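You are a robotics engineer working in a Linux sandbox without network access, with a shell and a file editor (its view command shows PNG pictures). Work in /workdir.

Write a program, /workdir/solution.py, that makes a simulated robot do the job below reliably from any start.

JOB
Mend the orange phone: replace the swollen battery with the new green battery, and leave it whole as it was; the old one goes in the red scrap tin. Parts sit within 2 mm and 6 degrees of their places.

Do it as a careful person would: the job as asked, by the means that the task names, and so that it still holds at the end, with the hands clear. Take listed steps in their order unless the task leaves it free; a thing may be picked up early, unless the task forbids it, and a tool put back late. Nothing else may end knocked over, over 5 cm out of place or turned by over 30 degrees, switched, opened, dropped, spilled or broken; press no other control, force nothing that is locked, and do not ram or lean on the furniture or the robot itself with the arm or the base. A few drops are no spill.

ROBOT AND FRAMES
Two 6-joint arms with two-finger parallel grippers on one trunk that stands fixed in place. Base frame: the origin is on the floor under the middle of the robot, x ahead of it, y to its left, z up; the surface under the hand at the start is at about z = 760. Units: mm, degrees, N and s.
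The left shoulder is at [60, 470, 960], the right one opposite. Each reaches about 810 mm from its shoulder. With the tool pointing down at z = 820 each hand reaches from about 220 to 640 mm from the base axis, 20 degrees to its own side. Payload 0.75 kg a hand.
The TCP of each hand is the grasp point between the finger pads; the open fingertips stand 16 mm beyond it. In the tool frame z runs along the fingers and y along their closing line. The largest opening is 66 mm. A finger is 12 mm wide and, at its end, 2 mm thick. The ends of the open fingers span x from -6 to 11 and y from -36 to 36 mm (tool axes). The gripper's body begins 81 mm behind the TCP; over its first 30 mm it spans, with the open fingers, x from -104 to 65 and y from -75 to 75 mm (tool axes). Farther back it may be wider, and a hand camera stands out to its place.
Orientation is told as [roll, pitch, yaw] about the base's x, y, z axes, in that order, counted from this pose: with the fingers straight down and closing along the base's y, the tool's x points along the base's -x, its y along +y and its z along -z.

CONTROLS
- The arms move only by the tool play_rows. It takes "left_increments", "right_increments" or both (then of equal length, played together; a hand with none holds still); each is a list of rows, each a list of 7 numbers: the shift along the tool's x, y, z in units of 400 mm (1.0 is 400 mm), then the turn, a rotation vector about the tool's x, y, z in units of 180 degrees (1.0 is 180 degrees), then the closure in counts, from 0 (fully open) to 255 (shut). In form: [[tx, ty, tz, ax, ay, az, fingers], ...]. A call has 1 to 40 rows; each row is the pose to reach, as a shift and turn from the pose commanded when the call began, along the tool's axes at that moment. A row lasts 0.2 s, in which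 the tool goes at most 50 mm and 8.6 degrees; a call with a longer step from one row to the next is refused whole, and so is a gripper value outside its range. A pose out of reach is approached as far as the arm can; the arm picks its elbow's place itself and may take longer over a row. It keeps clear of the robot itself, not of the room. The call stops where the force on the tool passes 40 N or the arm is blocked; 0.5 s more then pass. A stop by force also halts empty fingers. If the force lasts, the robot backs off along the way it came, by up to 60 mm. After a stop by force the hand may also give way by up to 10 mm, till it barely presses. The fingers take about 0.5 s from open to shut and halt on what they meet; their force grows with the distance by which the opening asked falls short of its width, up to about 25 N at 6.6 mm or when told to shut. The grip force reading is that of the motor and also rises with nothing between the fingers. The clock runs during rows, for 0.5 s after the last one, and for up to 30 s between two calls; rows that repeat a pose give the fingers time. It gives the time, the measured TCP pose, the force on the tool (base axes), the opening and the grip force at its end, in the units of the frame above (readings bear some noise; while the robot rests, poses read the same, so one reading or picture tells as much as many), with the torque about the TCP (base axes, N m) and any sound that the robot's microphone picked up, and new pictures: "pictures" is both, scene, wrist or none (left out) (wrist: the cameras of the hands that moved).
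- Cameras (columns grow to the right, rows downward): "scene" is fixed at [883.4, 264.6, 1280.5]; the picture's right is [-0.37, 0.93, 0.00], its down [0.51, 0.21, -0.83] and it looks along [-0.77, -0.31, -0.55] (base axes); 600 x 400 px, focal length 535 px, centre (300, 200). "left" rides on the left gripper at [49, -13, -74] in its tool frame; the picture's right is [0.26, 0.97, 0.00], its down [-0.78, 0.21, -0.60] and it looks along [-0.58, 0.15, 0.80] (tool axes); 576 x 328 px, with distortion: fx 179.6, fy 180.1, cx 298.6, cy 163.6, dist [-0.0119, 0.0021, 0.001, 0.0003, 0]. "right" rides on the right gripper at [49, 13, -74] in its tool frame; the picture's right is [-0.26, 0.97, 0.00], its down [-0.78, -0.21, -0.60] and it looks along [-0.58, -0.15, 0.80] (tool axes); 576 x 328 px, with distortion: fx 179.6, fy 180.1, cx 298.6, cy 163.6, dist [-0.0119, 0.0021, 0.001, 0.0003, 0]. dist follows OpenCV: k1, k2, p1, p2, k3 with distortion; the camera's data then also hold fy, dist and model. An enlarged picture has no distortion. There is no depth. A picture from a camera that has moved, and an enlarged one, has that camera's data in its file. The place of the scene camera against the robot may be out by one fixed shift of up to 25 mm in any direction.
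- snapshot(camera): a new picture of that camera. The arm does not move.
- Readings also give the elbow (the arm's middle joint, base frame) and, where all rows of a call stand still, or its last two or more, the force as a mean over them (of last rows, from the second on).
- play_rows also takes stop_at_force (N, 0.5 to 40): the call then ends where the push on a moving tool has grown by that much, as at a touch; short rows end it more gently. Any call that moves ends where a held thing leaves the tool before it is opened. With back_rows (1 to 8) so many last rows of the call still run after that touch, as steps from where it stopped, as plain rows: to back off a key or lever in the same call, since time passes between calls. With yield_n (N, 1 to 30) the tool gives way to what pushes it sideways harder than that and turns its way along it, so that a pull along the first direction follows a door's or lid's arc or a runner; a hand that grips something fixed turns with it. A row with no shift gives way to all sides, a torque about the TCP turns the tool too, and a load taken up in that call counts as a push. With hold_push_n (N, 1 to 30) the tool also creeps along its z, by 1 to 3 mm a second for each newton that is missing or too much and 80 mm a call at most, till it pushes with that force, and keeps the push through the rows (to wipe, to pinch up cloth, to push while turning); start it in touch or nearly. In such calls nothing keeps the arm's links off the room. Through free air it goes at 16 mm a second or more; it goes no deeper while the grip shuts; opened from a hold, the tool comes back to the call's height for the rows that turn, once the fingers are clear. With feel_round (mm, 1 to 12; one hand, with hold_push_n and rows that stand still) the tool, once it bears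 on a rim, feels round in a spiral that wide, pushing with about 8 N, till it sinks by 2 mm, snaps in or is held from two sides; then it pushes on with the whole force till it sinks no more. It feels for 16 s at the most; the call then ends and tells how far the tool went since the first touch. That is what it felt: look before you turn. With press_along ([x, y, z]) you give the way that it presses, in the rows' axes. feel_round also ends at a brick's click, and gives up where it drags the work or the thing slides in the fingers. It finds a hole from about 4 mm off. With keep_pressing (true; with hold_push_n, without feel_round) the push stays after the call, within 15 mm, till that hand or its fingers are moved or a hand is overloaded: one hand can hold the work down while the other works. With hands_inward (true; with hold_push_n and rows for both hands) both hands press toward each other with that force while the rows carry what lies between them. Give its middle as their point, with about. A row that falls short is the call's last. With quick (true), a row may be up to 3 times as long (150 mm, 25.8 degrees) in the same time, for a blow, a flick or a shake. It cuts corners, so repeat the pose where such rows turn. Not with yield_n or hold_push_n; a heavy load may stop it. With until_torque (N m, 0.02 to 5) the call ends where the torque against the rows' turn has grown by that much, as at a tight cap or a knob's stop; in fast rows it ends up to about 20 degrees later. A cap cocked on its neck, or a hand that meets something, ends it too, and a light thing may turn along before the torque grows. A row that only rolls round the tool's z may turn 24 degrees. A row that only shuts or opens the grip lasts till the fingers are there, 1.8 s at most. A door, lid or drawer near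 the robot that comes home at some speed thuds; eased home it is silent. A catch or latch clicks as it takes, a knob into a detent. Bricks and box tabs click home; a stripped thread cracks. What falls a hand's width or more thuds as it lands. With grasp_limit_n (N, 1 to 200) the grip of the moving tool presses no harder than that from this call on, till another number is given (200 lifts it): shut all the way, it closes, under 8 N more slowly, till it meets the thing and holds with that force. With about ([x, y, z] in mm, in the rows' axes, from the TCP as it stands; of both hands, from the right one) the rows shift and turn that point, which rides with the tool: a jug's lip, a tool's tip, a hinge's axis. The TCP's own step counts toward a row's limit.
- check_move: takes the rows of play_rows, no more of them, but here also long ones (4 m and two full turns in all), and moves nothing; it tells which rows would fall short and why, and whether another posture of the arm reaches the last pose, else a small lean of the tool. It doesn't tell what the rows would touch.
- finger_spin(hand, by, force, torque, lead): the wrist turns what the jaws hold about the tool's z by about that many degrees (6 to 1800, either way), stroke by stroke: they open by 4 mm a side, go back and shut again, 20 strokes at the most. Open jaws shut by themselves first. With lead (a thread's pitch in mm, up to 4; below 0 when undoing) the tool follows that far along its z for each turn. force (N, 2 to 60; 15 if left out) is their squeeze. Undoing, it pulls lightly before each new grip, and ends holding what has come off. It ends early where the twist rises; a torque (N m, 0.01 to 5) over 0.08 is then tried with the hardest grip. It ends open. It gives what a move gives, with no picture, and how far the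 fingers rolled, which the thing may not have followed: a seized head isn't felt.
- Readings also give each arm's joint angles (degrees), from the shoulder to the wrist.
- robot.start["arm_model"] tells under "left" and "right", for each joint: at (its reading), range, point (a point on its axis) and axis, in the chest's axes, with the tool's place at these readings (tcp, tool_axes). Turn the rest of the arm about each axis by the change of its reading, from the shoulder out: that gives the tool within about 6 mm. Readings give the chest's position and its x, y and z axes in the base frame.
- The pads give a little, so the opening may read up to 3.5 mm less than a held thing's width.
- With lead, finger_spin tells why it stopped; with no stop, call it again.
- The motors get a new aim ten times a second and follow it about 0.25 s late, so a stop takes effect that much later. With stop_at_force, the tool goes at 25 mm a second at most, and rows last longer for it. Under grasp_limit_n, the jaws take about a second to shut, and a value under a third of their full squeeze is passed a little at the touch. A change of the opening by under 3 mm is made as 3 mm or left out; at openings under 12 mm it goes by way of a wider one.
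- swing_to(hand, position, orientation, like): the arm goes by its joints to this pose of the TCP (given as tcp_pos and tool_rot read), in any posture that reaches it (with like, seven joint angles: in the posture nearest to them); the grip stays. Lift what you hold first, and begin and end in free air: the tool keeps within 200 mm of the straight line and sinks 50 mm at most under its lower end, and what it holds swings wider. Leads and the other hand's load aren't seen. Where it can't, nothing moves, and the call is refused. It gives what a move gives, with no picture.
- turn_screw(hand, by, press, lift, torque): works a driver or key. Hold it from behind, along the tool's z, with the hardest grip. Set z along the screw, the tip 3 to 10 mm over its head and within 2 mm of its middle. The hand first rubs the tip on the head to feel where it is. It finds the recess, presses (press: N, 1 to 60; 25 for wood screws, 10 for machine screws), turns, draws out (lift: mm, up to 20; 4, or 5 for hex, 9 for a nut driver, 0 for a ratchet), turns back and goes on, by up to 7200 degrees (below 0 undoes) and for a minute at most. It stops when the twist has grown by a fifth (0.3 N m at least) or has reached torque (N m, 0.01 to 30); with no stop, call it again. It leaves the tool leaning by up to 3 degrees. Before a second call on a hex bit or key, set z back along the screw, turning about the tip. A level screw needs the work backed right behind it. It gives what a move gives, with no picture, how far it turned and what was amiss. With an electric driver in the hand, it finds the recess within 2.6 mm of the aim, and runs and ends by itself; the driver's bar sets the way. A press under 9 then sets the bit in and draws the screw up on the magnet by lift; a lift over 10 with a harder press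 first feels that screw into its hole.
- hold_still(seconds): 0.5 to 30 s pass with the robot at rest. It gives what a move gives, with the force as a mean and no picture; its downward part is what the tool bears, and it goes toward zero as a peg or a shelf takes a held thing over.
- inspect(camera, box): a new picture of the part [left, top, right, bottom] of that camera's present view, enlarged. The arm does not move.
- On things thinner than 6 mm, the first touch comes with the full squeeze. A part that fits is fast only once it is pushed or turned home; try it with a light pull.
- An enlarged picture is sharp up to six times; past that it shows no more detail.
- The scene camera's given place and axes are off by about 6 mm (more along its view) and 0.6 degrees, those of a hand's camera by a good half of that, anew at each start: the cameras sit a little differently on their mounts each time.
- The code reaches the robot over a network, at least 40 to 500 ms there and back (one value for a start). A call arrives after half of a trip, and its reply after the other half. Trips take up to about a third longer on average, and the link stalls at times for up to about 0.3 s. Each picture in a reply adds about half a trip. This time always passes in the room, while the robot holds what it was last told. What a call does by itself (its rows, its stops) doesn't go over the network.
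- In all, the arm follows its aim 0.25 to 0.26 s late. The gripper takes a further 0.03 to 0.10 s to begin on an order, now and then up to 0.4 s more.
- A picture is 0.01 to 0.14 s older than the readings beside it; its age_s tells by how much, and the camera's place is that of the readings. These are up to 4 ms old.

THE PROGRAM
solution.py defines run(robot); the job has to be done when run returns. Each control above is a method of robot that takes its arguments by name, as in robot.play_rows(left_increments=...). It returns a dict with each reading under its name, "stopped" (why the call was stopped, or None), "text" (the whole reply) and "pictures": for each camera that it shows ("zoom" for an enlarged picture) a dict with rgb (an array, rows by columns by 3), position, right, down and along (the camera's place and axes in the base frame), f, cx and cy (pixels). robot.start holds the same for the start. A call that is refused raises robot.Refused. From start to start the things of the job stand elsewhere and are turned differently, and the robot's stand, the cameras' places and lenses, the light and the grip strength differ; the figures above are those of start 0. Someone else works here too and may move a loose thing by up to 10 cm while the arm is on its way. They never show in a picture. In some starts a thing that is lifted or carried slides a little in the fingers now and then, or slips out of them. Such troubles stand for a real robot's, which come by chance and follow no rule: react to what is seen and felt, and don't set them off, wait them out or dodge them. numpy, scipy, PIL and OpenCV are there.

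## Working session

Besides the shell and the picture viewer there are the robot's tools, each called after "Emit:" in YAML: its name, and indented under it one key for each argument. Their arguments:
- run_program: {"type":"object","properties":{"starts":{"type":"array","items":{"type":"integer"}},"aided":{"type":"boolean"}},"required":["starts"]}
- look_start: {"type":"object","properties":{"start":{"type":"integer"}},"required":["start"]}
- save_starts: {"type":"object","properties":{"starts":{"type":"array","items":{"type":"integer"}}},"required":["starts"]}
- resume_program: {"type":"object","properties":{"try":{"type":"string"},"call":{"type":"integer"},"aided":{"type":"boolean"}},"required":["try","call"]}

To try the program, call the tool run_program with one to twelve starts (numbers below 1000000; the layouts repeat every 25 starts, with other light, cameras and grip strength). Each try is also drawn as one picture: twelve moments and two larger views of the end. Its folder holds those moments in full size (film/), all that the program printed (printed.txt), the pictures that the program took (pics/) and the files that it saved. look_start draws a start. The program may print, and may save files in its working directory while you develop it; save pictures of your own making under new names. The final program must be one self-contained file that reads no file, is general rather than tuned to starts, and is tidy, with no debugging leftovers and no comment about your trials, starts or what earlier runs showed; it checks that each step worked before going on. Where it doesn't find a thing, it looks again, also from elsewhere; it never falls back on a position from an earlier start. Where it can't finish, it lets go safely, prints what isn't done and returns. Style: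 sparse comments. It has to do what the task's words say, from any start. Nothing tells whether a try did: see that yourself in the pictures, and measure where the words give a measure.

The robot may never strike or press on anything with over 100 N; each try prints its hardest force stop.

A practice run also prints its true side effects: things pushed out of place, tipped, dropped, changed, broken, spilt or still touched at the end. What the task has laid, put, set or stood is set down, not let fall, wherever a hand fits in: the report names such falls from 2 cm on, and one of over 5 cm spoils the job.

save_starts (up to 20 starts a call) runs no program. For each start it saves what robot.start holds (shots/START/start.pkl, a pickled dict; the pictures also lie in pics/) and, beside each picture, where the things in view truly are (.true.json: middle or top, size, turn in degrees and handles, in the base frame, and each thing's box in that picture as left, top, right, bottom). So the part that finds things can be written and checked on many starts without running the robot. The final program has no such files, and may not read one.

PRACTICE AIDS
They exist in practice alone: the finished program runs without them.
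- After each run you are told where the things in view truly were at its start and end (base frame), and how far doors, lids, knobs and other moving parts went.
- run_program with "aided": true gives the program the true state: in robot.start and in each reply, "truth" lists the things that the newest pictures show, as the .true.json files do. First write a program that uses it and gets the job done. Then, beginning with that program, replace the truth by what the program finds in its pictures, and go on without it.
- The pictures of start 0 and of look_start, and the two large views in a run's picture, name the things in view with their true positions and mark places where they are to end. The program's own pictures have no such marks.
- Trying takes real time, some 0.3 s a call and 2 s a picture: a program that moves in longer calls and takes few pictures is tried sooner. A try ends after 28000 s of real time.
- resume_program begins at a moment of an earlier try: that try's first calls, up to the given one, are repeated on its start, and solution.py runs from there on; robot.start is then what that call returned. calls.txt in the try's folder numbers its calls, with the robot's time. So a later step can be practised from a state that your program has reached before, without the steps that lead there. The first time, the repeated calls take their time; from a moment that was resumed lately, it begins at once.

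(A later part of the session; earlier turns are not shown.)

```bash
cd /workdir && sed -n 1330,1641p solution.py
```

```text
        s.site.assign(thing, hand, inv(hand.T) @ thing.T)
        return hand

    def turn_over(s, part):
        """Sets a held part down, takes it by one end, stands it on the other and lays it over."""
        carrier, (grip, up, over) = part.within, somersault(part.back)
        s.put(part, s.site.aside(part, lambda T: s.site.turning(part.back, T)[0]))
        s.park(carrier)
        _, hand, part.T = cheapest([s.site.turning(part.back, level(part.T))], f'way to turn the {part.name} over')
        s.take(hand, part, grip)
        T = level(part.T)
        try:
            hand.travel(*(T @ G for G in up), speed=10)
            hand.lower(T @ raised(over[0], -18))
            foot = frame(p=(hand.T - T @ over[0])[:3, 3] - 4 * UP) @ T
            hand.travel(*(foot @ G for G in over), speed=5)
            part.kind = part.front
        finally:
            part.upsets = 1
        s.release(hand)

    def pull_out(s, part):
        """One hand holds the phone down while the other pulls a latched part off it."""
        if s.site.roles(s.phone.T)[0] + s.site.hindrance(s.phone, s.phone.T, HOLD) > 2.5 or not s.site.clear(s.phone):
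            s.shift_phone(s.site.workplace())
        _, holder, worker = cheapest([s.site.roles(s.phone.T)], 'way to reach the phone with both hands')
        s.take(holder, s.phone, HOLD)
        for _ in range(6):
            if holder.force[2] < 17:
                s.rig.load({holder: UP * (holder.force[2] - 21) * 0.6})
        s.rig.catches = 0
        s.take(worker, part, part.pull)
        s.pull(holder, worker, part)
        s.release(holder)
        s.park(holder)

    def pull(s, holder, worker, part):
        """Pulls harder step by step, first up and then also lengthwise. A part that rises but still drags has the phone on it."""
        start, place, gap = worker.T, inv(worker.T) @ part.T, (worker.T - holder.T)[2, 3]

        def risen():
            return (worker.T - holder.T)[2, 3] > gap + 10

        try:
            s.rig.relax(worker)
            for up, down, apart in PULLS:
                apart = apart * s.phone.T[:3, 0]
                s.rig.load({worker: up * UP - apart, holder: apart - down * UP * (holder.force[2] < 25.5)})
                strained = np.linalg.norm(worker.force) > 31 or np.linalg.norm(holder.force) > 35
                if s.rig.catches < 0 or risen() or strained or not (worker.holds() and holder.holds()):
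                    break
            if s.rig.catches < 0:
                worker.travel(raised(start, 22), speed=5)
        finally:
            popped = s.rig.catches < 0
            free = risen() and holder.holds() and (popped or worker.force[2] > -8)
            if free if worker.holds() else popped:
                s.site.assign(part, worker, place)
        if part.within is s.phone:
            if worker.holds():
                worker.travel(start, speed=5)
            raise Trouble(f'the {part.name} did not come loose')

    def shift_phone(s, goal):
        hand = s.fetch(s.phone, [goal])
        if s.home is None:
            s.home = level(s.phone.T)
        s.put(s.phone, goal)
        s.park(hand)

    def misfit(s, part):
        """How far a part is from its seat, against what a snap needs."""
        off = undelta(inv(s.phone.T @ part.seat) @ part.T)
        return (np.abs(off) / (1.3, 1.0, 3.0, 5, 4, 2.5)).max()

    def snapped(s):
        return s.rig.catches > 0

    def whole(s):
        return s.door.within is s.phone and s.snapped() and s.misfit(s.door) < 1.2

    def line_up(s, hand, part):
        """Sets a held part lightly on its seat, again and again until it lies true."""
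        def aim(back, up):
            return s.phone.T @ pose(-back * (part is s.door), 0, up) @ part.seat @ inv(part.place)

        hand.travel(aim(4, 14), speed=10)
        hand.settle(aim(3, 9), (1.5, 1.5, 2))
        for attempt in range(5):
            s.look(hand, s.phone)
            hand.settle(aim(1.5, 4), (0.6, 0.6, 1))
            s.look(hand, s.phone)
            hand.lower(aim(0.6, -3), 1.2)
            s.look(hand, s.phone)
            if s.snapped() or s.misfit(part) < 1 + 0.2 * attempt:
                return
            hand.travel(raised(hand.T, 5))
            hand.travel(aim(1.5, 5))
        raise Trouble(f'the {part.name} does not line up')

    def press(s, hand, limit):
        for _ in range(14):
            if s.snapped() or hand.force[2] > limit:
                break
            s.rig.load({hand: -3 * UP})

    def in_seat(s, hand, part):
        s.look(hand, s.phone, part=part)
        return s.misfit(part) < 2

    def press_from_above(s, hand, part):
        if not s.in_seat(hand, part):
            raise Trouble(f'the {part.name} is not in its seat')
        top = frame(hand.T[:3, :3], apply(part.T, (part.kind.middle - 2, 0, part.kind.top)))
        hand.jaws(0)
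        hand.travel(raised(top, 10), speed=10)
        hand.settle(raised(top, 7), (2, 2, 2))
        hand.lower(raised(top, -6))
        s.press(hand, 32)
        s.rig.relax(hand)
        hand.travel(raised(hand.T, 45))
        hand.jaws(WIDE)

    def tug(s, hand, part):
        """Lifts a part that lies on the phone; if the phone comes along, it is fast and is set down again."""
        home = level(s.phone.T)
        hand.travel(raised(hand.T, 12), speed=4)
        s.phone.T = raised(s.phone.T, 6)
        s.look(hand, s.phone, 40)
        if np.linalg.norm((part.T - s.phone.T @ part.seat)[:3, 3]) > 6:
            return False
        s.rig.catches = 1
        s.site.assign(part, s.phone, part.seat)
        s.phone.pass_to(hand)
        s.lay(s.phone, home)
        return True

    def seat(s, part):
        """Fits a part and presses it home. If no snap is heard, the next attempt tries it with a light pull."""
        if part.within is s.phone and s.snapped():
            return
        hand = s.fetch(part, [s.phone.T @ part.seat], seating=True)
        if part.kind is part.back:
            s.turn_over(part)
            raise Trouble(f'the {part.name} lay upside down')
        if s.phone.covers(part.T) and s.tug(hand, part):
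            return
        s.approach(hand, s.phone, lambda: s.carry(part, s.site.lookout(part)))
        s.carry(part, s.phone.T @ part.seat)
        s.rig.catches, seated = 0, False
        try:
            s.line_up(hand, part)
            s.press(hand, 26)
            s.release(hand)
            if not s.snapped():
                s.press_from_above(hand, part)
                seated = s.in_seat(hand, part)
        finally:
            if seated or s.snapped():
                s.site.assign(part, s.phone, part.seat)
        if not s.snapped():
            raise Trouble(f'the {part.name} was not heard to snap in')
        s.look(hand, s.phone)

    def empty_hands(s):
        s.rig.relax(*(hand for hand in s.hands if hand.asked == 0))
        for hand in sorted(s.hands, key=lambda h: s.site.held(h) is not None):
            thing = s.site.held(hand)
            if thing:
                hand.jaws(0, thing.squeeze)
                if hand.holds():
                    s.glance([other for other in s.site.lying() if other.misses and other.kind.edges])
                    s.put(thing, s.site.aside(thing))
                else:
                    thing.pass_to(None)
                    thing.T, thing.upsets = pose(*thing.T[:2, 3], BENCH, yaw=heading(thing.T)), 1
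            s.release(hand)
            s.park(hand)

    def recover(s):
        """Leaves both hands empty and parked, and what they held on the bench."""
        for _ in range(4):
            try:
                return s.empty_hands()
            except Exception as trouble:
                print('Trouble:', trouble)
        for hand in s.hands:
            with contextlib.suppress(Trouble, s.robot.Refused):
                if s.site.held(hand):
                    hand.lower(raised(hand.T, -60), 3)
                s.release(hand)

    # The steps

    def get_ready(s):
        """Finds the things, then lines up the hands' cameras with the fingers and the scene camera with the hands."""
        site = s.site
        for thing in (s.phone, s.new, s.tin):
            T = site.spot(s.scene, thing, thing.T, 330)
            if T is not None:
                thing.T, thing.misses = T, 0
        site.rest.T = raised(s.new.T, -REST.top)
        site.bench = Bench(s.scene, site.lying())
        for hand in s.hands:
            s.park(hand)
        for hand in s.hands:
            s.calibrate(hand)
            s.park(hand)
        s.survey()
        s.park(s.visit(s.phone))
        T = s.phone.T
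        s.survey(fresh=True)
        shift = np.r_[(T - s.phone.T)[:2, 3], 0]
        if np.linalg.norm(shift) > 60:
            raise Trouble('the cameras disagree about the phone')
        s.shift += shift
        site.bench.shift = s.shift
        s.survey(fresh=True)

    def calibrate(s, hand):
        views, share = [], 0
        for T in s.site.backdrops(hand):
            s.fly(hand, T)
            share = hand.calibrate(views)
            if share > 0.97:
                break
        if share < 0.85:
            raise Trouble(f'the {hand.side} camera does not make out its fingers')

    def open_phone(s):
        if s.door.within is s.phone:
            s.pull_out(s.door)
        elif not s.site.clear(s.door):
            s.fetch(s.door, [s.door.T])
        hand, place = s.door.within, level(s.phone.T)
        if hand:
            s.put(s.door, s.site.aside(s.door))
            s.park(hand)
        if not s.glance([s.phone]) and s.site.still_shut(s.scene):
            s.home = place if s.home is None else s.home
            raise Trouble('the phone came along with its door')

    def scrap_old(s):
        def goal():
            grip = inv(s.old.place)
            return cheapest(((hand.effort(T @ grip), T) for T in s.site.in_tin()), 'way to the tin')[1]

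        def landed(hand):
            if s.tin.covers(s.old.T):
                s.look(hand, s.tin, 40)
            if s.site.scrapped():
                s.old.pass_to(s.tin)
            return s.old.within is s.tin

        if s.old.within is s.phone:
            s.pull_out(s.old)
        elif s.old.within is None:
            hand = s.visit(s.old)
            if not landed(hand):
                s.park(hand)
                s.fetch(s.old, s.site.in_tin())
        if s.old.within in s.hands:
            hand = s.old.within
            s.approach(hand, s.tin, lambda: s.carry(s.old, goal()))
            s.put(s.old, goal())
            if not landed(hand):
                raise Trouble('the swollen battery does not lie flat in the tin')

    def close_phone(s):
        if s.door.within is s.phone and s.snapped():
            s.park(s.visit(s.phone))
            if not s.whole():
                s.pull_out(s.door)
                s.empty_hands()
        s.seat(s.door)
        if not s.whole():
            raise Trouble('the door sits askew')

    def put_back(s):
        if not s.whole():
            s.close_phone()
            s.empty_hands()
        if s.home is not None and moved(s.phone.T, s.site.near(s.phone, s.home)):
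            s.shift_phone(s.site.near(s.phone, s.home))
        if not s.whole():
            raise Trouble('the door no longer sits fast and true')

    def attempt(s, step):
        for _ in range(ATTEMPTS):
            try:
                if s.site.bench:
                    s.survey()
                step()
                for hand in s.hands:
                    s.park(hand)
                return True
            except Exception as trouble:
                print('Trouble:', trouble)
                s.recover()
        return False


def run(robot):
    job = Job(robot)
    steps = [('find the things', job.get_ready), ('take off the door', job.open_phone),
             ('put the swollen battery in the tin', job.scrap_old), ('fit the new battery', lambda: job.seat(job.new)),
             ('refit the door', job.close_phone), ('put the phone back', job.put_back)]
    for k, (name, step) in enumerate(steps):
        if not job.attempt(step):
            print('Not done:', ', '.join(name for name, _ in steps[k:]))
            return
    print('Done.')
```

```bash
cd /workdir && for s in 267 273; do echo == $s; grep -n -i -E "left the tool|thud|stopped" runs/110_start$s/calls.txt | cut -c1-260; done; head -5 runs/110_start273/calls.txt | cut -c1-200
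```

```text
== 267
== 273
1 3.4 s play_rows
2 6.7 s play_rows
3 10.7 s play_rows
4 11.1 s inspect
5 15.3 s play_rows
```

View /workdir/runs/110_start273/film.png

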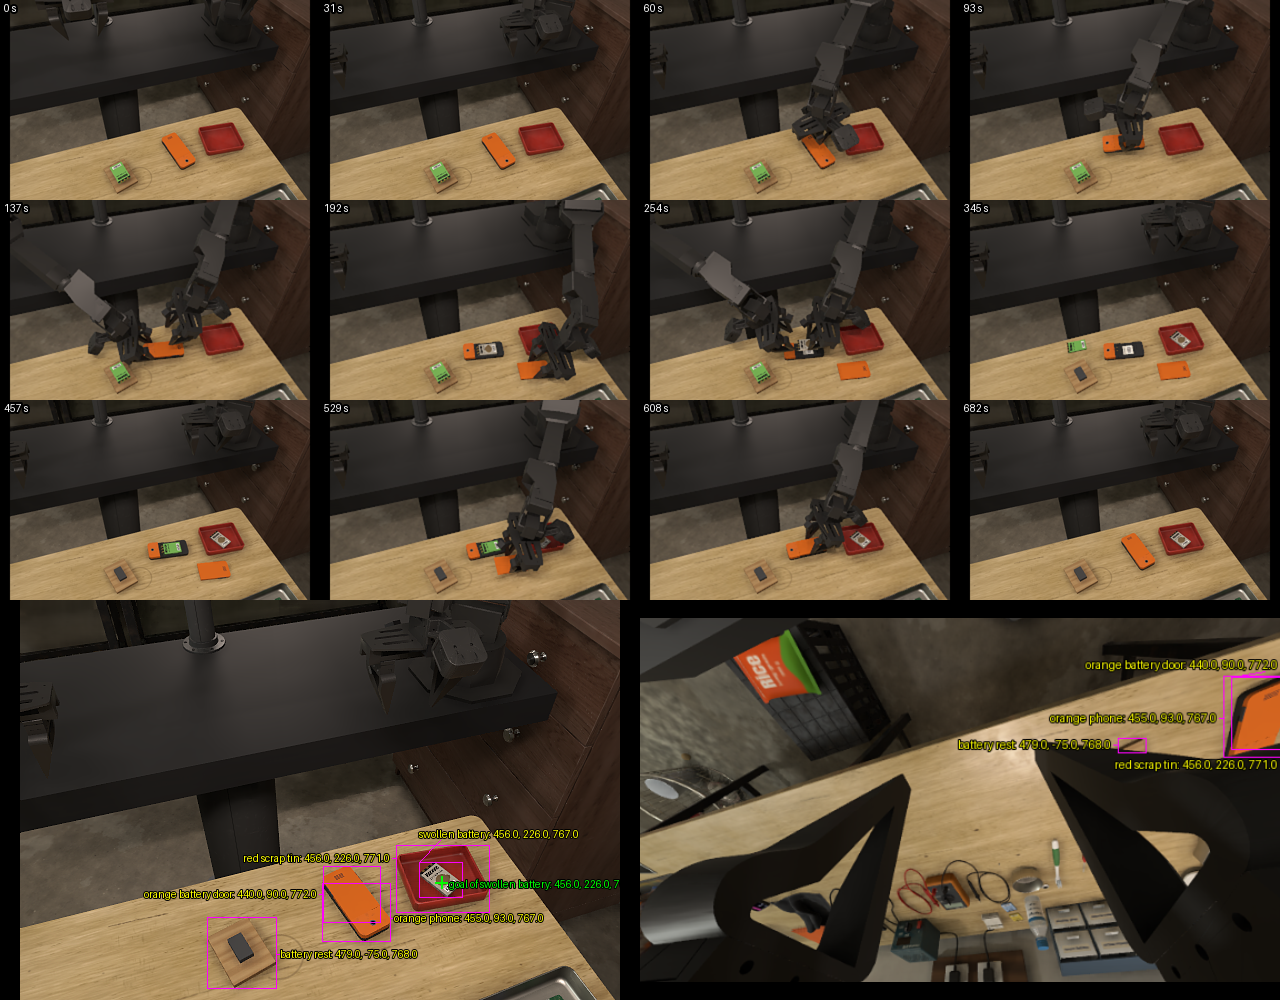

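Emit:
run_program:
  starts: [278,279,280,281,282,283,284,285,286,287,288,289]

```text
start 278: the program ran to its end; ended at 461 s after 312 calls; force stops 0; side effects: none; picture: runs/111_start278/film.png
truly, at the start (base frame, mm): orange phone middle [378.0, -152.0, 767.0], turned -83.0 degrees; new green battery middle [411.0, -50.0, 779.0], turned -74.0 degrees; orange battery door middle [363.0, -154.0, 772.0], turned -83.0 degrees; red scrap tin top [451.0, 126.0, 764.0], turned -44.0 degrees; red scrap tin middle [451.0, 126.0, 771.0], turned -44.0 degrees; battery rest middle [411.0, -50.0, 768.0], turned -74.0 degrees; cleaning brush middle [670.0, -195.0, 768.0], turned 0.0 degrees; cross-head screwdriver middle [662.0, -130.0, 765.0], turned -2.0 degrees; star screwdriver middle [662.0, -102.0, 765.0], turned 1.0 degrees; small steel dish middle [700.0, -275.0, 774.0], turned -90.0 degrees; flat screwdriver middle [662.0, -74.0, 765.0], turned 4.0 degrees; black test lead middle [710.0, -382.0, 765.0]; plastic pry tool middle [660.0, -35.0, 762.0], turned 2.0 degrees
truly, at the end (base frame, mm): orange phone middle [380.0, -152.0, 767.0], turned -83.0 degrees; new green battery middle [370.0, -153.0, 769.0], turned -83.0 degrees; orange battery door middle [365.0, -153.0, 772.0], turned -82.0 degrees; swollen battery middle [450.0, 125.0, 767.0], turned 137.0 degrees; red scrap tin top [451.0, 126.0, 764.0], turned -44.0 degrees; red scrap tin middle [451.0, 126.0, 771.0], turned -44.0 degrees; battery rest middle [411.0, -50.0, 768.0], turned -74.0 degrees; scrap tray middle [660.0, 210.0, 775.0], turned -87.0 degrees; cleaning brush middle [670.0, -195.0, 768.0], turned 0.0 degrees; cross-head screwdriver middle [662.0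, -130.0, 765.0], turned -2.0 degrees; black test lead plug middle [645.0, -474.0, 797.0], turned -90.0 degrees; star screwdriver middle [662.0, -102.0, 765.0], turned 1.0 degrees; scrap circuit board middle [663.0, 155.0, 765.0], turned -87.0 degrees; red test lead plug middle [645.0, -506.0, 797.0], turned -90.0 degrees; small steel dish middle [700.0, -275.0, 774.0], turned -90.0 degrees
truly, parts that move: multimeter dial turns from 0 (shut) to 100 (open) degrees: 0 at the start, 0 to 0 on the way, 0 at the end
Trouble: the door lies elsewhere
Done.

start 279: the program ran to its end; ended at 348 s after 288 calls; force stops 0; side effects: none; picture: runs/111_start279/film.png
truly, at the start (base frame, mm): orange phone middle [425.0, 42.0, 767.0], turned -72.0 degrees; new green battery middle [408.0, -69.0, 779.0], turned -75.0 degrees; orange battery door middle [410.0, 37.0, 772.0], turned -72.0 degrees; red scrap tin top [464.0, 205.0, 764.0], turned -100.0 degrees; battery rest middle [408.0, -69.0, 768.0], turned -75.0 degrees; red scrap tin middle [464.0, 205.0, 771.0], turned -100.0 degrees; star screwdriver middle [612.0, -102.0, 765.0], turned 1.0 degrees; cross-head screwdriver middle [612.0, -130.0, 765.0], turned -2.0 degrees; flat screwdriver middle [612.0, -74.0, 765.0], turned 4.0 degrees; scrap circuit board middle [607.0, 267.0, 765.0], turned -87.0 degrees; plastic pry tool middle [610.0, -35.0, 762.0], turned 2.0 degrees; scrap tray middle [610.0, 210.0, 775.0], turned -87.0 degrees; cleaning brush middle [620.0, -195.0, 768.0], turned 0.0 degrees; scrap circuit board middle [610.0, 211.0, 765.0], turned -87.0 degrees; scrap circuit board middle [613.0, 155.0, 765.0], turned -87.0 degrees; small steel dish middle [650.0, -275.0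, 774.0], turned -90.0 degrees
truly, at the end (base frame, mm): orange phone middle [426.0, 41.0, 767.0], turned -72.0 degrees; orange battery door middle [412.0, 36.0, 772.0], turned -71.0 degrees; swollen battery middle [467.0, 205.0, 767.0], turned 110.0 degrees; red scrap tin top [464.0, 205.0, 764.0], turned -100.0 degrees; red scrap tin middle [464.0, 205.0, 771.0], turned -100.0 degrees; battery rest middle [408.0, -69.0, 768.0], turned -75.0 degrees; scrap tray middle [610.0, 210.0, 775.0], turned -87.0 degrees; scrap circuit board middle [607.0, 267.0, 765.0], turned -87.0 degrees; scrap circuit board middle [610.0, 211.0, 765.0], turned -87.0 degrees; cross-head screwdriver middle [612.0, -130.0, 765.0], turned -2.0 degrees; cleaning brush middle [620.0, -195.0, 768.0], turned 0.0 degrees; scrap circuit board middle [613.0, 155.0, 765.0], turned -87.0 degrees; star screwdriver middle [612.0, -102.0, 765.0], turned 1.0 degrees; flat screwdriver middle [612.0, -74.0, 765.0], turned 4.0 degrees; small steel dish middle [650.0, -275.0, 774.0], turned -90.0 degrees; black test lead middle [660.0, -382.0, 765.0]
truly, parts that move: kitchen scale tare button slides from 0 (shut) to 2 (open) mm: -0 at the start, -0 to -0 on the way, -0 at the end
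Done.

start 280: the program ran to its end; ended at 394 s after 327 calls; force stops 0; side effects: none; picture: runs/111_start280/film.png
truly, at the start (base frame, mm): orange phone middle [435.0, 28.0, 767.0], turned -78.0 degrees; new green battery middle [402.0, -73.0, 779.0], turned -110.0 degrees; orange battery door middle [420.0, 25.0, 772.0], turned -78.0 degrees; red scrap tin top [409.0, 131.0, 764.0], turned 7.0 degrees; battery rest middle [402.0, -73.0, 768.0], turned -110.0 degrees; red scrap tin middle [409.0, 131.0, 771.0], turned 7.0 degrees; cross-head screwdriver middle [612.0, -130.0, 765.0], turned -2.0 degrees; star screwdriver middle [612.0, -102.0, 765.0], turned 1.0 degrees; flat screwdriver middle [612.0, -74.0, 765.0], turned 4.0 degrees; cleaning brush middle [620.0, -195.0, 768.0], turned 0.0 degrees; plastic pry tool middle [610.0, -35.0, 762.0], turned 2.0 degrees; scrap tray middle [610.0, 210.0, 775.0], turned -87.0 degrees; scrap circuit board middle [613.0, 155.0, 765.0], turned -87.0 degrees; scrap circuit board middle [610.0, 211.0, 765.0], turned -87.0 degrees; scrap circuit board middle [607.0, 267.0, 765.0], turned -87.0 degrees; small steel dish middle [650.0, -275.0, 774.0], turned -90.0 degrees
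truly, at the end (base frame, mm): orange phone middle [436.0, 27.0, 767.0], turned -78.0 degrees; orange battery door middle [421.0, 24.0, 771.0], turned -77.0 degrees; swollen battery middle [412.0, 131.0, 767.0], turned 97.0 degrees; red scrap tin top [409.0, 131.0, 764.0], turned 7.0 degrees; red scrap tin middle [409.0, 131.0, 771.0], turned 7.0 degrees; battery rest middle [402.0, -73.0, 768.0], turned -110.0 degrees; scrap circuit board middle [607.0, 267.0, 765.0], turned -87.0 degrees; scrap tray middle [610.0, 210.0, 775.0], turned -87.0 degrees; scrap circuit board middle [610.0, 211.0, 765.0], turned -87.0 degrees; cleaning brush middle [620.0, -195.0, 768.0], turned 0.0 degrees; cross-head screwdriver middle [612.0, -130.0, 765.0], turned -2.0 degrees; black test lead plug middle [595.0, -474.0, 797.0], turned -90.0 degrees; scrap circuit board middle [613.0, 155.0, 765.0], turned -87.0 degrees; star screwdriver middle [612.0, -102.0, 765.0], turned 1.0 degrees; small steel dish middle [650.0, -275.0, 774.0], turned -90.0 degrees; flat screwdriver middle [612.0, -74.0, 765.0], turned 4.0 degrees
truly, parts that move: kitchen scale tare button slides from 0 (shut) to 2 (open) mm: -0 at the start, -0 to -0 on the way, -0 at the end; multimeter dial turns from 0 (shut) to 100 (open) degrees: 0 at the start, 0 to 0 on the way, 0 at the end
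Trouble: stopped in row 5 (left hand): the held thing left the tool; the commanded pose is now the measured one
Done.

start 281: the program ran to its end; ended at 405 s after 296 calls; force stops 0; side effects: none; picture: runs/111_start281/film.png
truly, at the start (base frame, mm): orange phone middle [345.0, 34.0, 767.0], turned -99.0 degrees; new green battery middle [451.0, -84.0, 779.0], turned -80.0 degrees; orange battery door middle [330.0, 36.0, 772.0], turned -99.0 degrees; red scrap tin top [417.0, 211.0, 764.0], turned 151.0 degrees; battery rest middle [451.0, -84.0, 768.0], turned -80.0 degrees; red scrap tin middle [417.0, 211.0, 771.0], turned 151.0 degrees; cross-head screwdriver middle [612.0, -130.0, 765.0], turned -2.0 degrees; star screwdriver middle [612.0, -102.0, 765.0], turned 1.0 degrees; flat screwdriver middle [612.0, -74.0, 765.0], turned 4.0 degrees; cleaning brush middle [620.0, -195.0, 768.0], turned 0.0 degrees; plastic pry tool middle [610.0, -35.0, 762.0], turned 2.0 degrees; scrap tray middle [610.0, 210.0, 775.0], turned -87.0 degrees; scrap circuit board middle [607.0, 267.0, 765.0], turned -87.0 degrees; scrap circuit board middle [610.0, 211.0, 765.0], turned -87.0 degrees; scrap circuit board middle [613.0, 155.0, 765.0], turned -87.0 degrees; small steel dish middle [650.0, -275.0, 774.0], turned -90.0 degrees
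truly, at the end (base frame, mm): orange phone middle [345.0, 31.0, 767.0], turned -100.0 degrees; orange battery door middle [330.0, 34.0, 772.0], turned -99.0 degrees; swollen battery middle [421.0, 212.0, 767.0], turned 91.0 degrees; red scrap tin top [417.0, 211.0, 764.0], turned 151.0 degrees; red scrap tin middle [417.0, 211.0, 771.0], turned 151.0 degrees; battery rest middle [451.0, -84.0, 768.0], turned -80.0 degrees; scrap tray middle [610.0, 210.0, 775.0], turned -87.0 degrees; scrap circuit board middle [607.0, 267.0, 765.0], turned -87.0 degrees; scrap circuit board middle [610.0, 211.0, 765.0], turned -87.0 degrees; scrap circuit board middle [613.0, 155.0, 765.0], turned -87.0 degrees; cleaning brush middle [620.0, -195.0, 768.0], turned 0.0 degrees; cross-head screwdriver middle [612.0, -130.0, 765.0], turned -2.0 degrees; black test lead plug middle [595.0, -474.0, 797.0], turned -90.0 degrees; star screwdriver middle [612.0, -102.0, 765.0], turned 1.0 degrees; small steel dish middle [650.0, -275.0, 774.0], turned -90.0 degrees; flat screwdriver middle [612.0, -74.0, 765.0], turned 4.0 degrees
Trouble: stopped in row 4 (left hand): the held thing left the tool; the commanded pose is now the measured one
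Done.

start 282: the program ran to its end; ended at 446 s after 291 calls; force stops 0; side effects: none; picture: runs/111_start282/film.png
truly, at the start (base frame, mm): orange phone middle [330.0, 47.0, 767.0], turned -75.0 degrees; new green battery middle [466.0, -98.0, 779.0], turned -114.0 degrees; orange battery door middle [315.0, 43.0, 772.0], turned -75.0 degrees; red scrap tin top [469.0, 219.0, 764.0], turned -84.0 degrees; battery rest middle [466.0, -98.0, 768.0], turned -114.0 degrees; red scrap tin middle [469.0, 219.0, 771.0], turned -84.0 degrees; flat screwdriver middle [612.0, -74.0, 765.0], turned 4.0 degrees; star screwdriver middle [612.0, -102.0, 765.0], turned 1.0 degrees; cross-head screwdriver middle [612.0, -130.0, 765.0], turned -2.0 degrees; plastic pry tool middle [610.0, -35.0, 762.0], turned 2.0 degrees; cleaning brush middle [620.0, -195.0, 768.0], turned 0.0 degrees; scrap tray middle [610.0, 210.0, 775.0], turned -87.0 degrees; scrap circuit board middle [613.0, 155.0, 765.0], turned -87.0 degrees; scrap circuit board middle [610.0, 211.0, 765.0], turned -87.0 degrees; scrap circuit board middle [607.0, 267.0, 765.0], turned -87.0 degrees; small steel dish middle [650.0, -275.0, 774.0], turned -90.0 degrees
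truly, at the end (base frame, mm): orange phone middle [332.0, 46.0, 767.0], turned -75.0 degrees; orange battery door middle [318.0, 42.0, 772.0], turned -75.0 degrees; swollen battery middle [470.0, 219.0, 767.0], turned 127.0 degrees; red scrap tin top [469.0, 219.0, 764.0], turned -84.0 degrees; red scrap tin middle [469.0, 219.0, 771.0], turned -84.0 degrees; battery rest middle [466.0, -98.0, 768.0], turned -114.0 degrees; scrap circuit board middle [607.0, 267.0, 765.0], turned -87.0 degrees; scrap tray middle [610.0, 210.0, 775.0], turned -87.0 degrees; scrap circuit board middle [610.0, 211.0, 765.0], turned -87.0 degrees; cleaning brush middle [620.0, -195.0, 768.0], turned 0.0 degrees; cross-head screwdriver middle [612.0, -130.0, 765.0], turned -2.0 degrees; black test lead plug middle [595.0, -474.0, 797.0], turned -90.0 degrees; scrap circuit board middle [613.0, 155.0, 765.0], turned -87.0 degrees; star screwdriver middle [612.0, -102.0, 765.0], turned 1.0 degrees; small steel dish middle [650.0, -275.0, 774.0], turned -90.0 degrees; red test lead plug middle [595.0, -506.0, 797.0], turned -90.0 degrees
truly, parts that move: kitchen scale tare button slides from 0 (shut) to 2 (open) mm: -0 at the start, -0 to -0 on the way, -0 at the end
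Done.

start 283: the program ran to its end; ended at 391 s after 285 calls; force stops 0; side effects: none; picture: runs/111_start283/film.png
truly, at the start (base frame, mm): orange phone middle [361.0, 53.0, 767.0], turned -81.0 degrees; new green battery middle [440.0, -50.0, 779.0], turned -65.0 degrees; orange battery door middle [346.0, 50.0, 772.0], turned -81.0 degrees; red scrap tin top [385.0, 192.0, 764.0], turned -94.0 degrees; battery rest middle [440.0, -50.0, 768.0], turned -65.0 degrees; red scrap tin middle [385.0, 192.0, 771.0], turned -94.0 degrees; flat screwdriver middle [612.0, -74.0, 765.0], turned 4.0 degrees; star screwdriver middle [612.0, -102.0, 765.0], turned 1.0 degrees; cross-head screwdriver middle [612.0, -130.0, 765.0], turned -2.0 degrees; plastic pry tool middle [610.0, -35.0, 762.0], turned 2.0 degrees; cleaning brush middle [620.0, -195.0, 768.0], turned 0.0 degrees; scrap tray middle [610.0, 210.0, 775.0], turned -87.0 degrees; scrap circuit board middle [607.0, 267.0, 765.0], turned -87.0 degrees; scrap circuit board middle [610.0, 211.0, 765.0], turned -87.0 degrees; scrap circuit board middle [613.0, 155.0, 765.0], turned -87.0 degrees; small steel dish middle [650.0, -275.0, 774.0], turned -90.0 degrees
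truly, at the end (base frame, mm): orange phone middle [363.0, 49.0, 767.0], turned -82.0 degrees; orange battery door middle [348.0, 47.0, 772.0], turned -82.0 degrees; swollen battery middle [387.0, 194.0, 767.0], turned 87.0 degrees; red scrap tin top [385.0, 192.0, 764.0], turned -94.0 degrees; red scrap tin middle [385.0, 192.0, 771.0], turned -94.0 degrees; scrap circuit board middle [607.0, 267.0, 765.0], turned -87.0 degrees; scrap tray middle [610.0, 210.0, 775.0], turned -87.0 degrees; scrap circuit board middle [610.0, 211.0, 765.0], turned -87.0 degrees; battery rest middle [440.0, -50.0, 768.0], turned -65.0 degrees; scrap circuit board middle [613.0, 155.0, 765.0], turned -87.0 degrees; cleaning brush middle [620.0, -195.0, 768.0], turned 0.0 degrees; cross-head screwdriver middle [612.0, -130.0, 765.0], turned -2.0 degrees; black test lead plug middle [595.0, -474.0, 797.0], turned -90.0 degrees; star screwdriver middle [612.0, -102.0, 765.0], turned 1.0 degrees; small steel dish middle [650.0, -275.0, 774.0], turned -90.0 degrees; flat screwdriver middle [612.0, -74.0, 765.0], turned 4.0 degrees
truly, parts that move: kitchen scale tare button slides from 0 (shut) to 2 (open) mm: -0 at the start, -0 to -0 on the way, -0 at the end
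Done.

start 284: the program ran to its end; ended at 547 s after 366 calls; force stops 0; side effects: none; picture: runs/111_start284/film.png
truly, at the start (base frame, mm): orange phone middle [381.0, 163.0, 767.0], turned -66.0 degrees; new green battery middle [343.0, 48.0, 779.0], turned -62.0 degrees; orange battery door middle [367.0, 157.0, 772.0], turned -66.0 degrees; red scrap tin top [400.0, 299.0, 764.0], turned -75.0 degrees; battery rest middle [343.0, 48.0, 768.0], turned -62.0 degrees; red scrap tin middle [400.0, 299.0, 771.0], turned -75.0 degrees; flat screwdriver middle [562.0, -24.0, 765.0], turned 4.0 degrees; star screwdriver middle [562.0, -52.0, 765.0], turned 1.0 degrees; cross-head screwdriver middle [562.0, -80.0, 765.0], turned -2.0 degrees; plastic pry tool middle [560.0, 15.0, 762.0], turned 2.0 degrees; scrap circuit board middle [557.0, 317.0, 765.0], turned -87.0 degrees; cleaning brush middle [570.0, -145.0, 768.0], turned 0.0 degrees; scrap tray middle [560.0, 260.0, 775.0], turned -87.0 degrees; scrap circuit board middle [560.0, 261.0, 765.0], turned -87.0 degrees; scrap circuit board middle [563.0, 205.0, 765.0], turned -87.0 degrees; small steel dish middle [600.0, -225.0, 774.0], turned -90.0 degrees
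truly, at the end (base frame, mm): orange phone middle [381.0, 164.0, 767.0], turned -65.0 degrees; orange battery door middle [367.0, 157.0, 772.0], turned -65.0 degrees; swollen battery middle [402.0, 300.0, 767.0], turned 105.0 degrees; red scrap tin top [400.0, 299.0, 764.0], turned -75.0 degrees; red scrap tin middle [400.0, 299.0, 771.0], turned -75.0 degrees; scrap circuit board middle [557.0, 317.0, 765.0], turned -87.0 degrees; scrap tray middle [560.0, 260.0, 775.0], turned -87.0 degrees; scrap circuit board middle [560.0, 261.0, 765.0], turned -87.0 degrees; scrap circuit board middle [563.0, 205.0, 765.0], turned -87.0 degrees; battery rest middle [343.0, 48.0, 768.0], turned -62.0 degrees; black test lead plug middle [545.0, -424.0, 797.0], turned -90.0 degrees; red test lead plug middle [545.0, -456.0, 797.0], turned -90.0 degrees; cleaning brush middle [570.0, -145.0, 768.0], turned 0.0 degrees; small steel dish middle [600.0, -225.0, 774.0], turned -90.0 degrees; black test lead middle [610.0, -332.0, 765.0]; cross-head screwdriver middle [562.0, -80.0, 765.0], turned -2.0 degrees
truly, parts that move: multimeter dial turns from 0 (shut) to 100 (open) degrees: 0 at the start, 0 to 0 on the way, 0 at the end; kitchen scale tare button slides from 0 (shut) to 2 (open) mm: -0 at the start, -0 to -0 on the way, -0 at the end
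Trouble: stopped in row 7 (left hand): the held thing left the tool; the commanded pose is now the measured one
Done.

start 285: the program ran to its end; ended at 562 s after 376 calls; force stops 1, the hardest at 43 N; side effects: none; picture: runs/111_start285/film.png
truly, at the start (base frame, mm): orange phone middle [422.0, 70.0, 767.0], turned -136.0 degrees; new green battery middle [393.0, -68.0, 779.0], turned -70.0 degrees; orange battery door middle [411.0, 81.0, 772.0], turned -136.0 degrees; red scrap tin top [433.0, 219.0, 764.0], turned -81.0 degrees; red scrap tin middle [433.0, 219.0, 771.0], turned -81.0 degrees; battery rest middle [393.0, -68.0, 768.0], turned -70.0 degrees; scrap tray middle [610.0, 210.0, 775.0], turned -87.0 degrees; scrap circuit board middle [607.0, 267.0, 765.0], turned -87.0 degrees; scrap circuit board middle [610.0, 211.0, 765.0], turned -87.0 degrees; scrap circuit board middle [613.0, 155.0, 765.0], turned -87.0 degrees; flat screwdriver middle [612.0, -74.0, 765.0], turned 4.0 degrees; star screwdriver middle [612.0, -102.0, 765.0], turned 1.0 degrees; cross-head screwdriver middle [612.0, -130.0, 765.0], turned -2.0 degrees; plastic pry tool middle [610.0, -35.0, 762.0], turned 2.0 degrees
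truly, at the end (base frame, mm): orange phone middle [422.0, 68.0, 767.0], turned -136.0 degrees; orange battery door middle [412.0, 79.0, 771.0], turned -135.0 degrees; swollen battery middle [437.0, 218.0, 767.0], turned 99.0 degrees; red scrap tin top [433.0, 219.0, 764.0], turned -81.0 degrees; red scrap tin middle [433.0, 219.0, 771.0], turned -81.0 degrees; battery rest middle [393.0, -68.0, 768.0], turned -70.0 degrees; scrap circuit board middle [607.0, 267.0, 765.0], turned -87.0 degrees; cross-head screwdriver middle [612.0, -130.0, 765.0], turned -2.0 degrees; cleaning brush middle [620.0, -195.0, 768.0], turned 0.0 degrees; star screwdriver middle [612.0, -102.0, 765.0], turned 1.0 degrees; scrap tray middle [610.0, 210.0, 775.0], turned -87.0 degrees; scrap circuit board middle [610.0, 211.0, 765.0], turned -87.0 degrees; flat screwdriver middle [612.0, -74.0, 765.0], turned 4.0 degrees; scrap circuit board middle [613.0, 155.0, 765.0], turned -87.0 degrees; small steel dish middle [650.0, -275.0, 774.0], turned -90.0 degrees; plastic pry tool middle [610.0, -35.0, 762.0], turned 2.0 degrees
truly, parts that move: kitchen scale tare button slides from 0 (shut) to 2 (open) mm: -0 at the start, -0 to -0 on the way, -0 at the end
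Trouble: stopped in row 4 (right hand): the force on the tool passed its limit at 43 N (the readings are from after the stop); the commanded pose is now the measured one
Done.

start 286: the program ran to its end; ended at 394 s after 280 calls; force stops 0; side effects: none; picture: runs/111_start286/film.png
truly, at the start (base frame, mm): orange phone middle [343.0, 28.0, 767.0], turned -82.0 degrees; new green battery middle [438.0, -92.0, 779.0], turned -102.0 degrees; orange battery door middle [328.0, 25.0, 772.0], turned -82.0 degrees; red scrap tin top [387.0, 179.0, 764.0], turned -176.0 degrees; battery rest middle [438.0, -92.0, 768.0], turned -102.0 degrees; red scrap tin middle [387.0, 179.0, 771.0], turned -176.0 degrees; star screwdriver middle [612.0, -102.0, 765.0], turned 1.0 degrees; cross-head screwdriver middle [612.0, -130.0, 765.0], turned -2.0 degrees; flat screwdriver middle [612.0, -74.0, 765.0], turned 4.0 degrees; plastic pry tool middle [610.0, -35.0, 762.0], turned 2.0 degrees; cleaning brush middle [620.0, -195.0, 768.0], turned 0.0 degrees; scrap circuit board middle [613.0, 155.0, 765.0], turned -87.0 degrees; scrap tray middle [610.0, 210.0, 775.0], turned -87.0 degrees; scrap circuit board middle [610.0, 211.0, 765.0], turned -87.0 degrees; scrap circuit board middle [607.0, 267.0, 765.0], turned -87.0 degrees; small steel dish middle [650.0, -275.0, 774.0], turned -90.0 degrees
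truly, at the end (base frame, mm): orange phone middle [353.0, 29.0, 767.0], turned -82.0 degrees; orange battery door middle [338.0, 27.0, 771.0], turned -81.0 degrees; swollen battery middle [385.0, 178.0, 767.0], turned 94.0 degrees; red scrap tin top [387.0, 179.0, 764.0], turned -176.0 degrees; battery rest middle [438.0, -92.0, 768.0], turned -102.0 degrees; red scrap tin middle [387.0, 179.0, 771.0], turned -176.0 degrees; scrap tray middle [610.0, 210.0, 775.0], turned -87.0 degrees; scrap circuit board middle [610.0, 211.0, 765.0], turned -87.0 degrees; scrap circuit board middle [607.0, 267.0, 765.0], turned -87.0 degrees; scrap circuit board middle [613.0, 155.0, 765.0], turned -87.0 degrees; cleaning brush middle [620.0, -195.0, 768.0], turned 0.0 degrees; cross-head screwdriver middle [612.0, -130.0, 765.0], turned -2.0 degrees; star screwdriver middle [612.0, -102.0, 765.0], turned 1.0 degrees; black test lead plug middle [595.0, -474.0, 797.0], turned -90.0 degrees; small steel dish middle [650.0, -275.0, 774.0], turned -90.0 degrees; flat screwdriver middle [612.0, -74.0, 765.0], turned 4.0 degrees
truly, parts that move: kitchen scale tare button slides from 0 (shut) to 2 (open) mm: -0 at the start, -0 to -0 on the way, -0 at the end
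Done.

start 287: the program ran to its end; ended at 402 s after 287 calls; force stops 0; side effects: none; picture: runs/111_start287/film.png
truly, at the start (base frame, mm): orange phone middle [419.0, 59.0, 767.0], turned -68.0 degrees; new green battery middle [393.0, -43.0, 779.0], turned -67.0 degrees; orange battery door middle [405.0, 54.0, 772.0], turned -68.0 degrees; red scrap tin top [411.0, 189.0, 764.0], turned 164.0 degrees; battery rest middle [393.0, -43.0, 768.0], turned -67.0 degrees; red scrap tin middle [411.0, 189.0, 771.0], turned 164.0 degrees; star screwdriver middle [612.0, -102.0, 765.0], turned 1.0 degrees; flat screwdriver middle [612.0, -74.0, 765.0], turned 4.0 degrees; cross-head screwdriver middle [612.0, -130.0, 765.0], turned -2.0 degrees; scrap tray middle [610.0, 210.0, 775.0], turned -87.0 degrees; scrap circuit board middle [610.0, 211.0, 765.0], turned -87.0 degrees
truly, at the end (base frame, mm): orange phone middle [420.0, 61.0, 767.0], turned -69.0 degrees; orange battery door middle [405.0, 55.0, 772.0], turned -69.0 degrees; swollen battery middle [409.0, 188.0, 767.0], turned 104.0 degrees; red scrap tin top [410.0, 190.0, 764.0], turned 164.0 degrees; red scrap tin middle [410.0, 190.0, 771.0], turned 164.0 degrees; battery rest middle [393.0, -43.0, 768.0], turned -67.0 degrees; scrap circuit board middle [607.0, 267.0, 765.0], turned -87.0 degrees; scrap tray middle [610.0, 210.0, 775.0], turned -87.0 degrees; scrap circuit board middle [610.0, 211.0, 765.0], turned -87.0 degrees; cleaning brush middle [620.0, -195.0, 768.0], turned 0.0 degrees; cross-head screwdriver middle [612.0, -130.0, 765.0], turned -2.0 degrees; black test lead plug middle [595.0, -474.0, 797.0], turned -90.0 degrees; scrap circuit board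 middle [613.0, 155.0, 765.0], turned -87.0 degrees; star screwdriver middle [612.0, -102.0, 765.0], turned 1.0 degrees; small steel dish middle [650.0, -275.0, 774.0], turned -90.0 degrees; flat screwdriver middle [612.0, -74.0, 765.0], turned 4.0 degrees
truly, parts that move: kitchen scale tare button slides from 0 (shut) to 2 (open) mm: -0 at the start, -0 to -0 on the way, -0 at the end
Done.

start 288: the program ran to its end; ended at 394 s after 306 calls; force stops 0; side effects: none; picture: runs/111_start288/film.png
truly, at the start (base frame, mm): orange phone middle [416.0, 51.0, 767.0], turned -75.0 degrees; new green battery middle [458.0, -59.0, 779.0], turned -68.0 degrees; orange battery door middle [401.0, 47.0, 772.0], turned -75.0 degrees; red scrap tin top [452.0, 196.0, 764.0], turned 21.0 degrees; battery rest middle [458.0, -59.0, 768.0], turned -68.0 degrees; red scrap tin middle [452.0, 196.0, 771.0], turned 21.0 degrees; cross-head screwdriver middle [612.0, -130.0, 765.0], turned -2.0 degrees; star screwdriver middle [612.0, -102.0, 765.0], turned 1.0 degrees; flat screwdriver middle [612.0, -74.0, 765.0], turned 4.0 degrees; cleaning brush middle [620.0, -195.0, 768.0], turned 0.0 degrees; scrap circuit board middle [607.0, 267.0, 765.0], turned -87.0 degrees; scrap tray middle [610.0, 210.0, 775.0], turned -87.0 degrees; scrap circuit board middle [610.0, 211.0, 765.0], turned -87.0 degrees; plastic pry tool middle [610.0, -35.0, 762.0], turned 2.0 degrees; scrap circuit board middle [613.0, 155.0, 765.0], turned -87.0 degrees; small steel dish middle [650.0, -275.0, 774.0], turned -90.0 degrees
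truly, at the end (base frame, mm): orange phone middle [417.0, 49.0, 767.0], turned -75.0 degrees; orange battery door middle [402.0, 45.0, 772.0], turned -75.0 degrees; swollen battery middle [457.0, 194.0, 767.0], turned 111.0 degrees; red scrap tin top [452.0, 196.0, 764.0], turned 21.0 degrees; red scrap tin middle [452.0, 196.0, 771.0], turned 21.0 degrees; battery rest middle [458.0, -59.0, 768.0], turned -68.0 degrees; scrap circuit board middle [607.0, 267.0, 765.0], turned -87.0 degrees; scrap tray middle [610.0, 210.0, 775.0], turned -87.0 degrees; scrap circuit board middle [610.0, 211.0, 765.0], turned -87.0 degrees; cleaning brush middle [620.0, -195.0, 768.0], turned 0.0 degrees; cross-head screwdriver middle [612.0, -130.0, 765.0], turned -2.0 degrees; scrap circuit board middle [613.0, 155.0, 765.0], turned -87.0 degrees; black test lead plug middle [595.0, -474.0, 797.0], turned -90.0 degrees; star screwdriver middle [612.0, -102.0, 765.0], turned 1.0 degrees; small steel dish middle [650.0, -275.0, 774.0], turned -90.0 degrees; flat screwdriver middle [612.0, -74.0, 765.0], turned 4.0 degrees
truly, parts that move: kitchen scale tare button slides from 0 (shut) to 2 (open) mm: -0 at the start, -0 to -0 on the way, -0 at the end
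Done.

start 289: the program ran to its end; ended at 369 s after 304 calls; force stops 0; side effects: none; picture: runs/111_start289/film.png
truly, at the start (base frame, mm): orange phone middle [395.0, 55.0, 767.0], turned -80.0 degrees; new green battery middle [382.0, -97.0, 779.0], turned -101.0 degrees; orange battery door middle [380.0, 52.0, 772.0], turned -80.0 degrees; red scrap tin top [461.0, 210.0, 764.0], turned -101.0 degrees; battery rest middle [382.0, -97.0, 768.0], turned -101.0 degrees; red scrap tin middle [461.0, 210.0, 771.0], turned -101.0 degrees; scrap circuit board middle [613.0, 155.0, 765.0], turned -87.0 degrees; scrap tray middle [610.0, 210.0, 775.0], turned -87.0 degrees; scrap circuit board middle [610.0, 211.0, 765.0], turned -87.0 degrees; scrap circuit board middle [607.0, 267.0, 765.0], turned -87.0 degrees; flat screwdriver middle [612.0, -74.0, 765.0], turned 4.0 degrees; star screwdriver middle [612.0, -102.0, 765.0], turned 1.0 degrees; cross-head screwdriver middle [612.0, -130.0, 765.0], turned -2.0 degrees; plastic pry tool middle [610.0, -35.0, 762.0], turned 2.0 degrees
truly, at the end (base frame, mm): orange phone middle [398.0, 51.0, 767.0], turned -80.0 degrees; orange battery door middle [383.0, 49.0, 772.0], turned -80.0 degrees; swollen battery middle [460.0, 209.0, 767.0], turned 109.0 degrees; red scrap tin top [461.0, 210.0, 764.0], turned -101.0 degrees; red scrap tin middle [461.0, 210.0, 771.0], turned -101.0 degrees; scrap tray middle [610.0, 210.0, 775.0], turned -87.0 degrees; scrap circuit board middle [610.0, 211.0, 765.0], turned -87.0 degrees; scrap circuit board middle [607.0, 267.0, 765.0], turned -87.0 degrees; scrap circuit board middle [613.0, 155.0, 765.0], turned -87.0 degrees; battery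 rest middle [382.0, -97.0, 768.0], turned -101.0 degrees; plastic pry tool middle [610.0, -35.0, 762.0], turned 2.0 degrees; cleaning brush middle [620.0, -195.0, 768.0], turned 0.0 degrees; kitchen scale tare button middle [764.0, 145.0, 779.0], slid to -0.0 (shut 0.0, open 2.0); cross-head screwdriver middle [612.0, -130.0, 765.0], turned -2.0 degrees; flat screwdriver middle [612.0, -74.0, 765.0], turned 4.0 degrees; black test lead plug middle [595.0, -474.0, 797.0], turned -90.0 degrees
truly, parts that move: kitchen scale tare button slides from 0 (shut) to 2 (open) mm: -0 at the start, -0 to -0 on the way, -0 at the end
Done.
```

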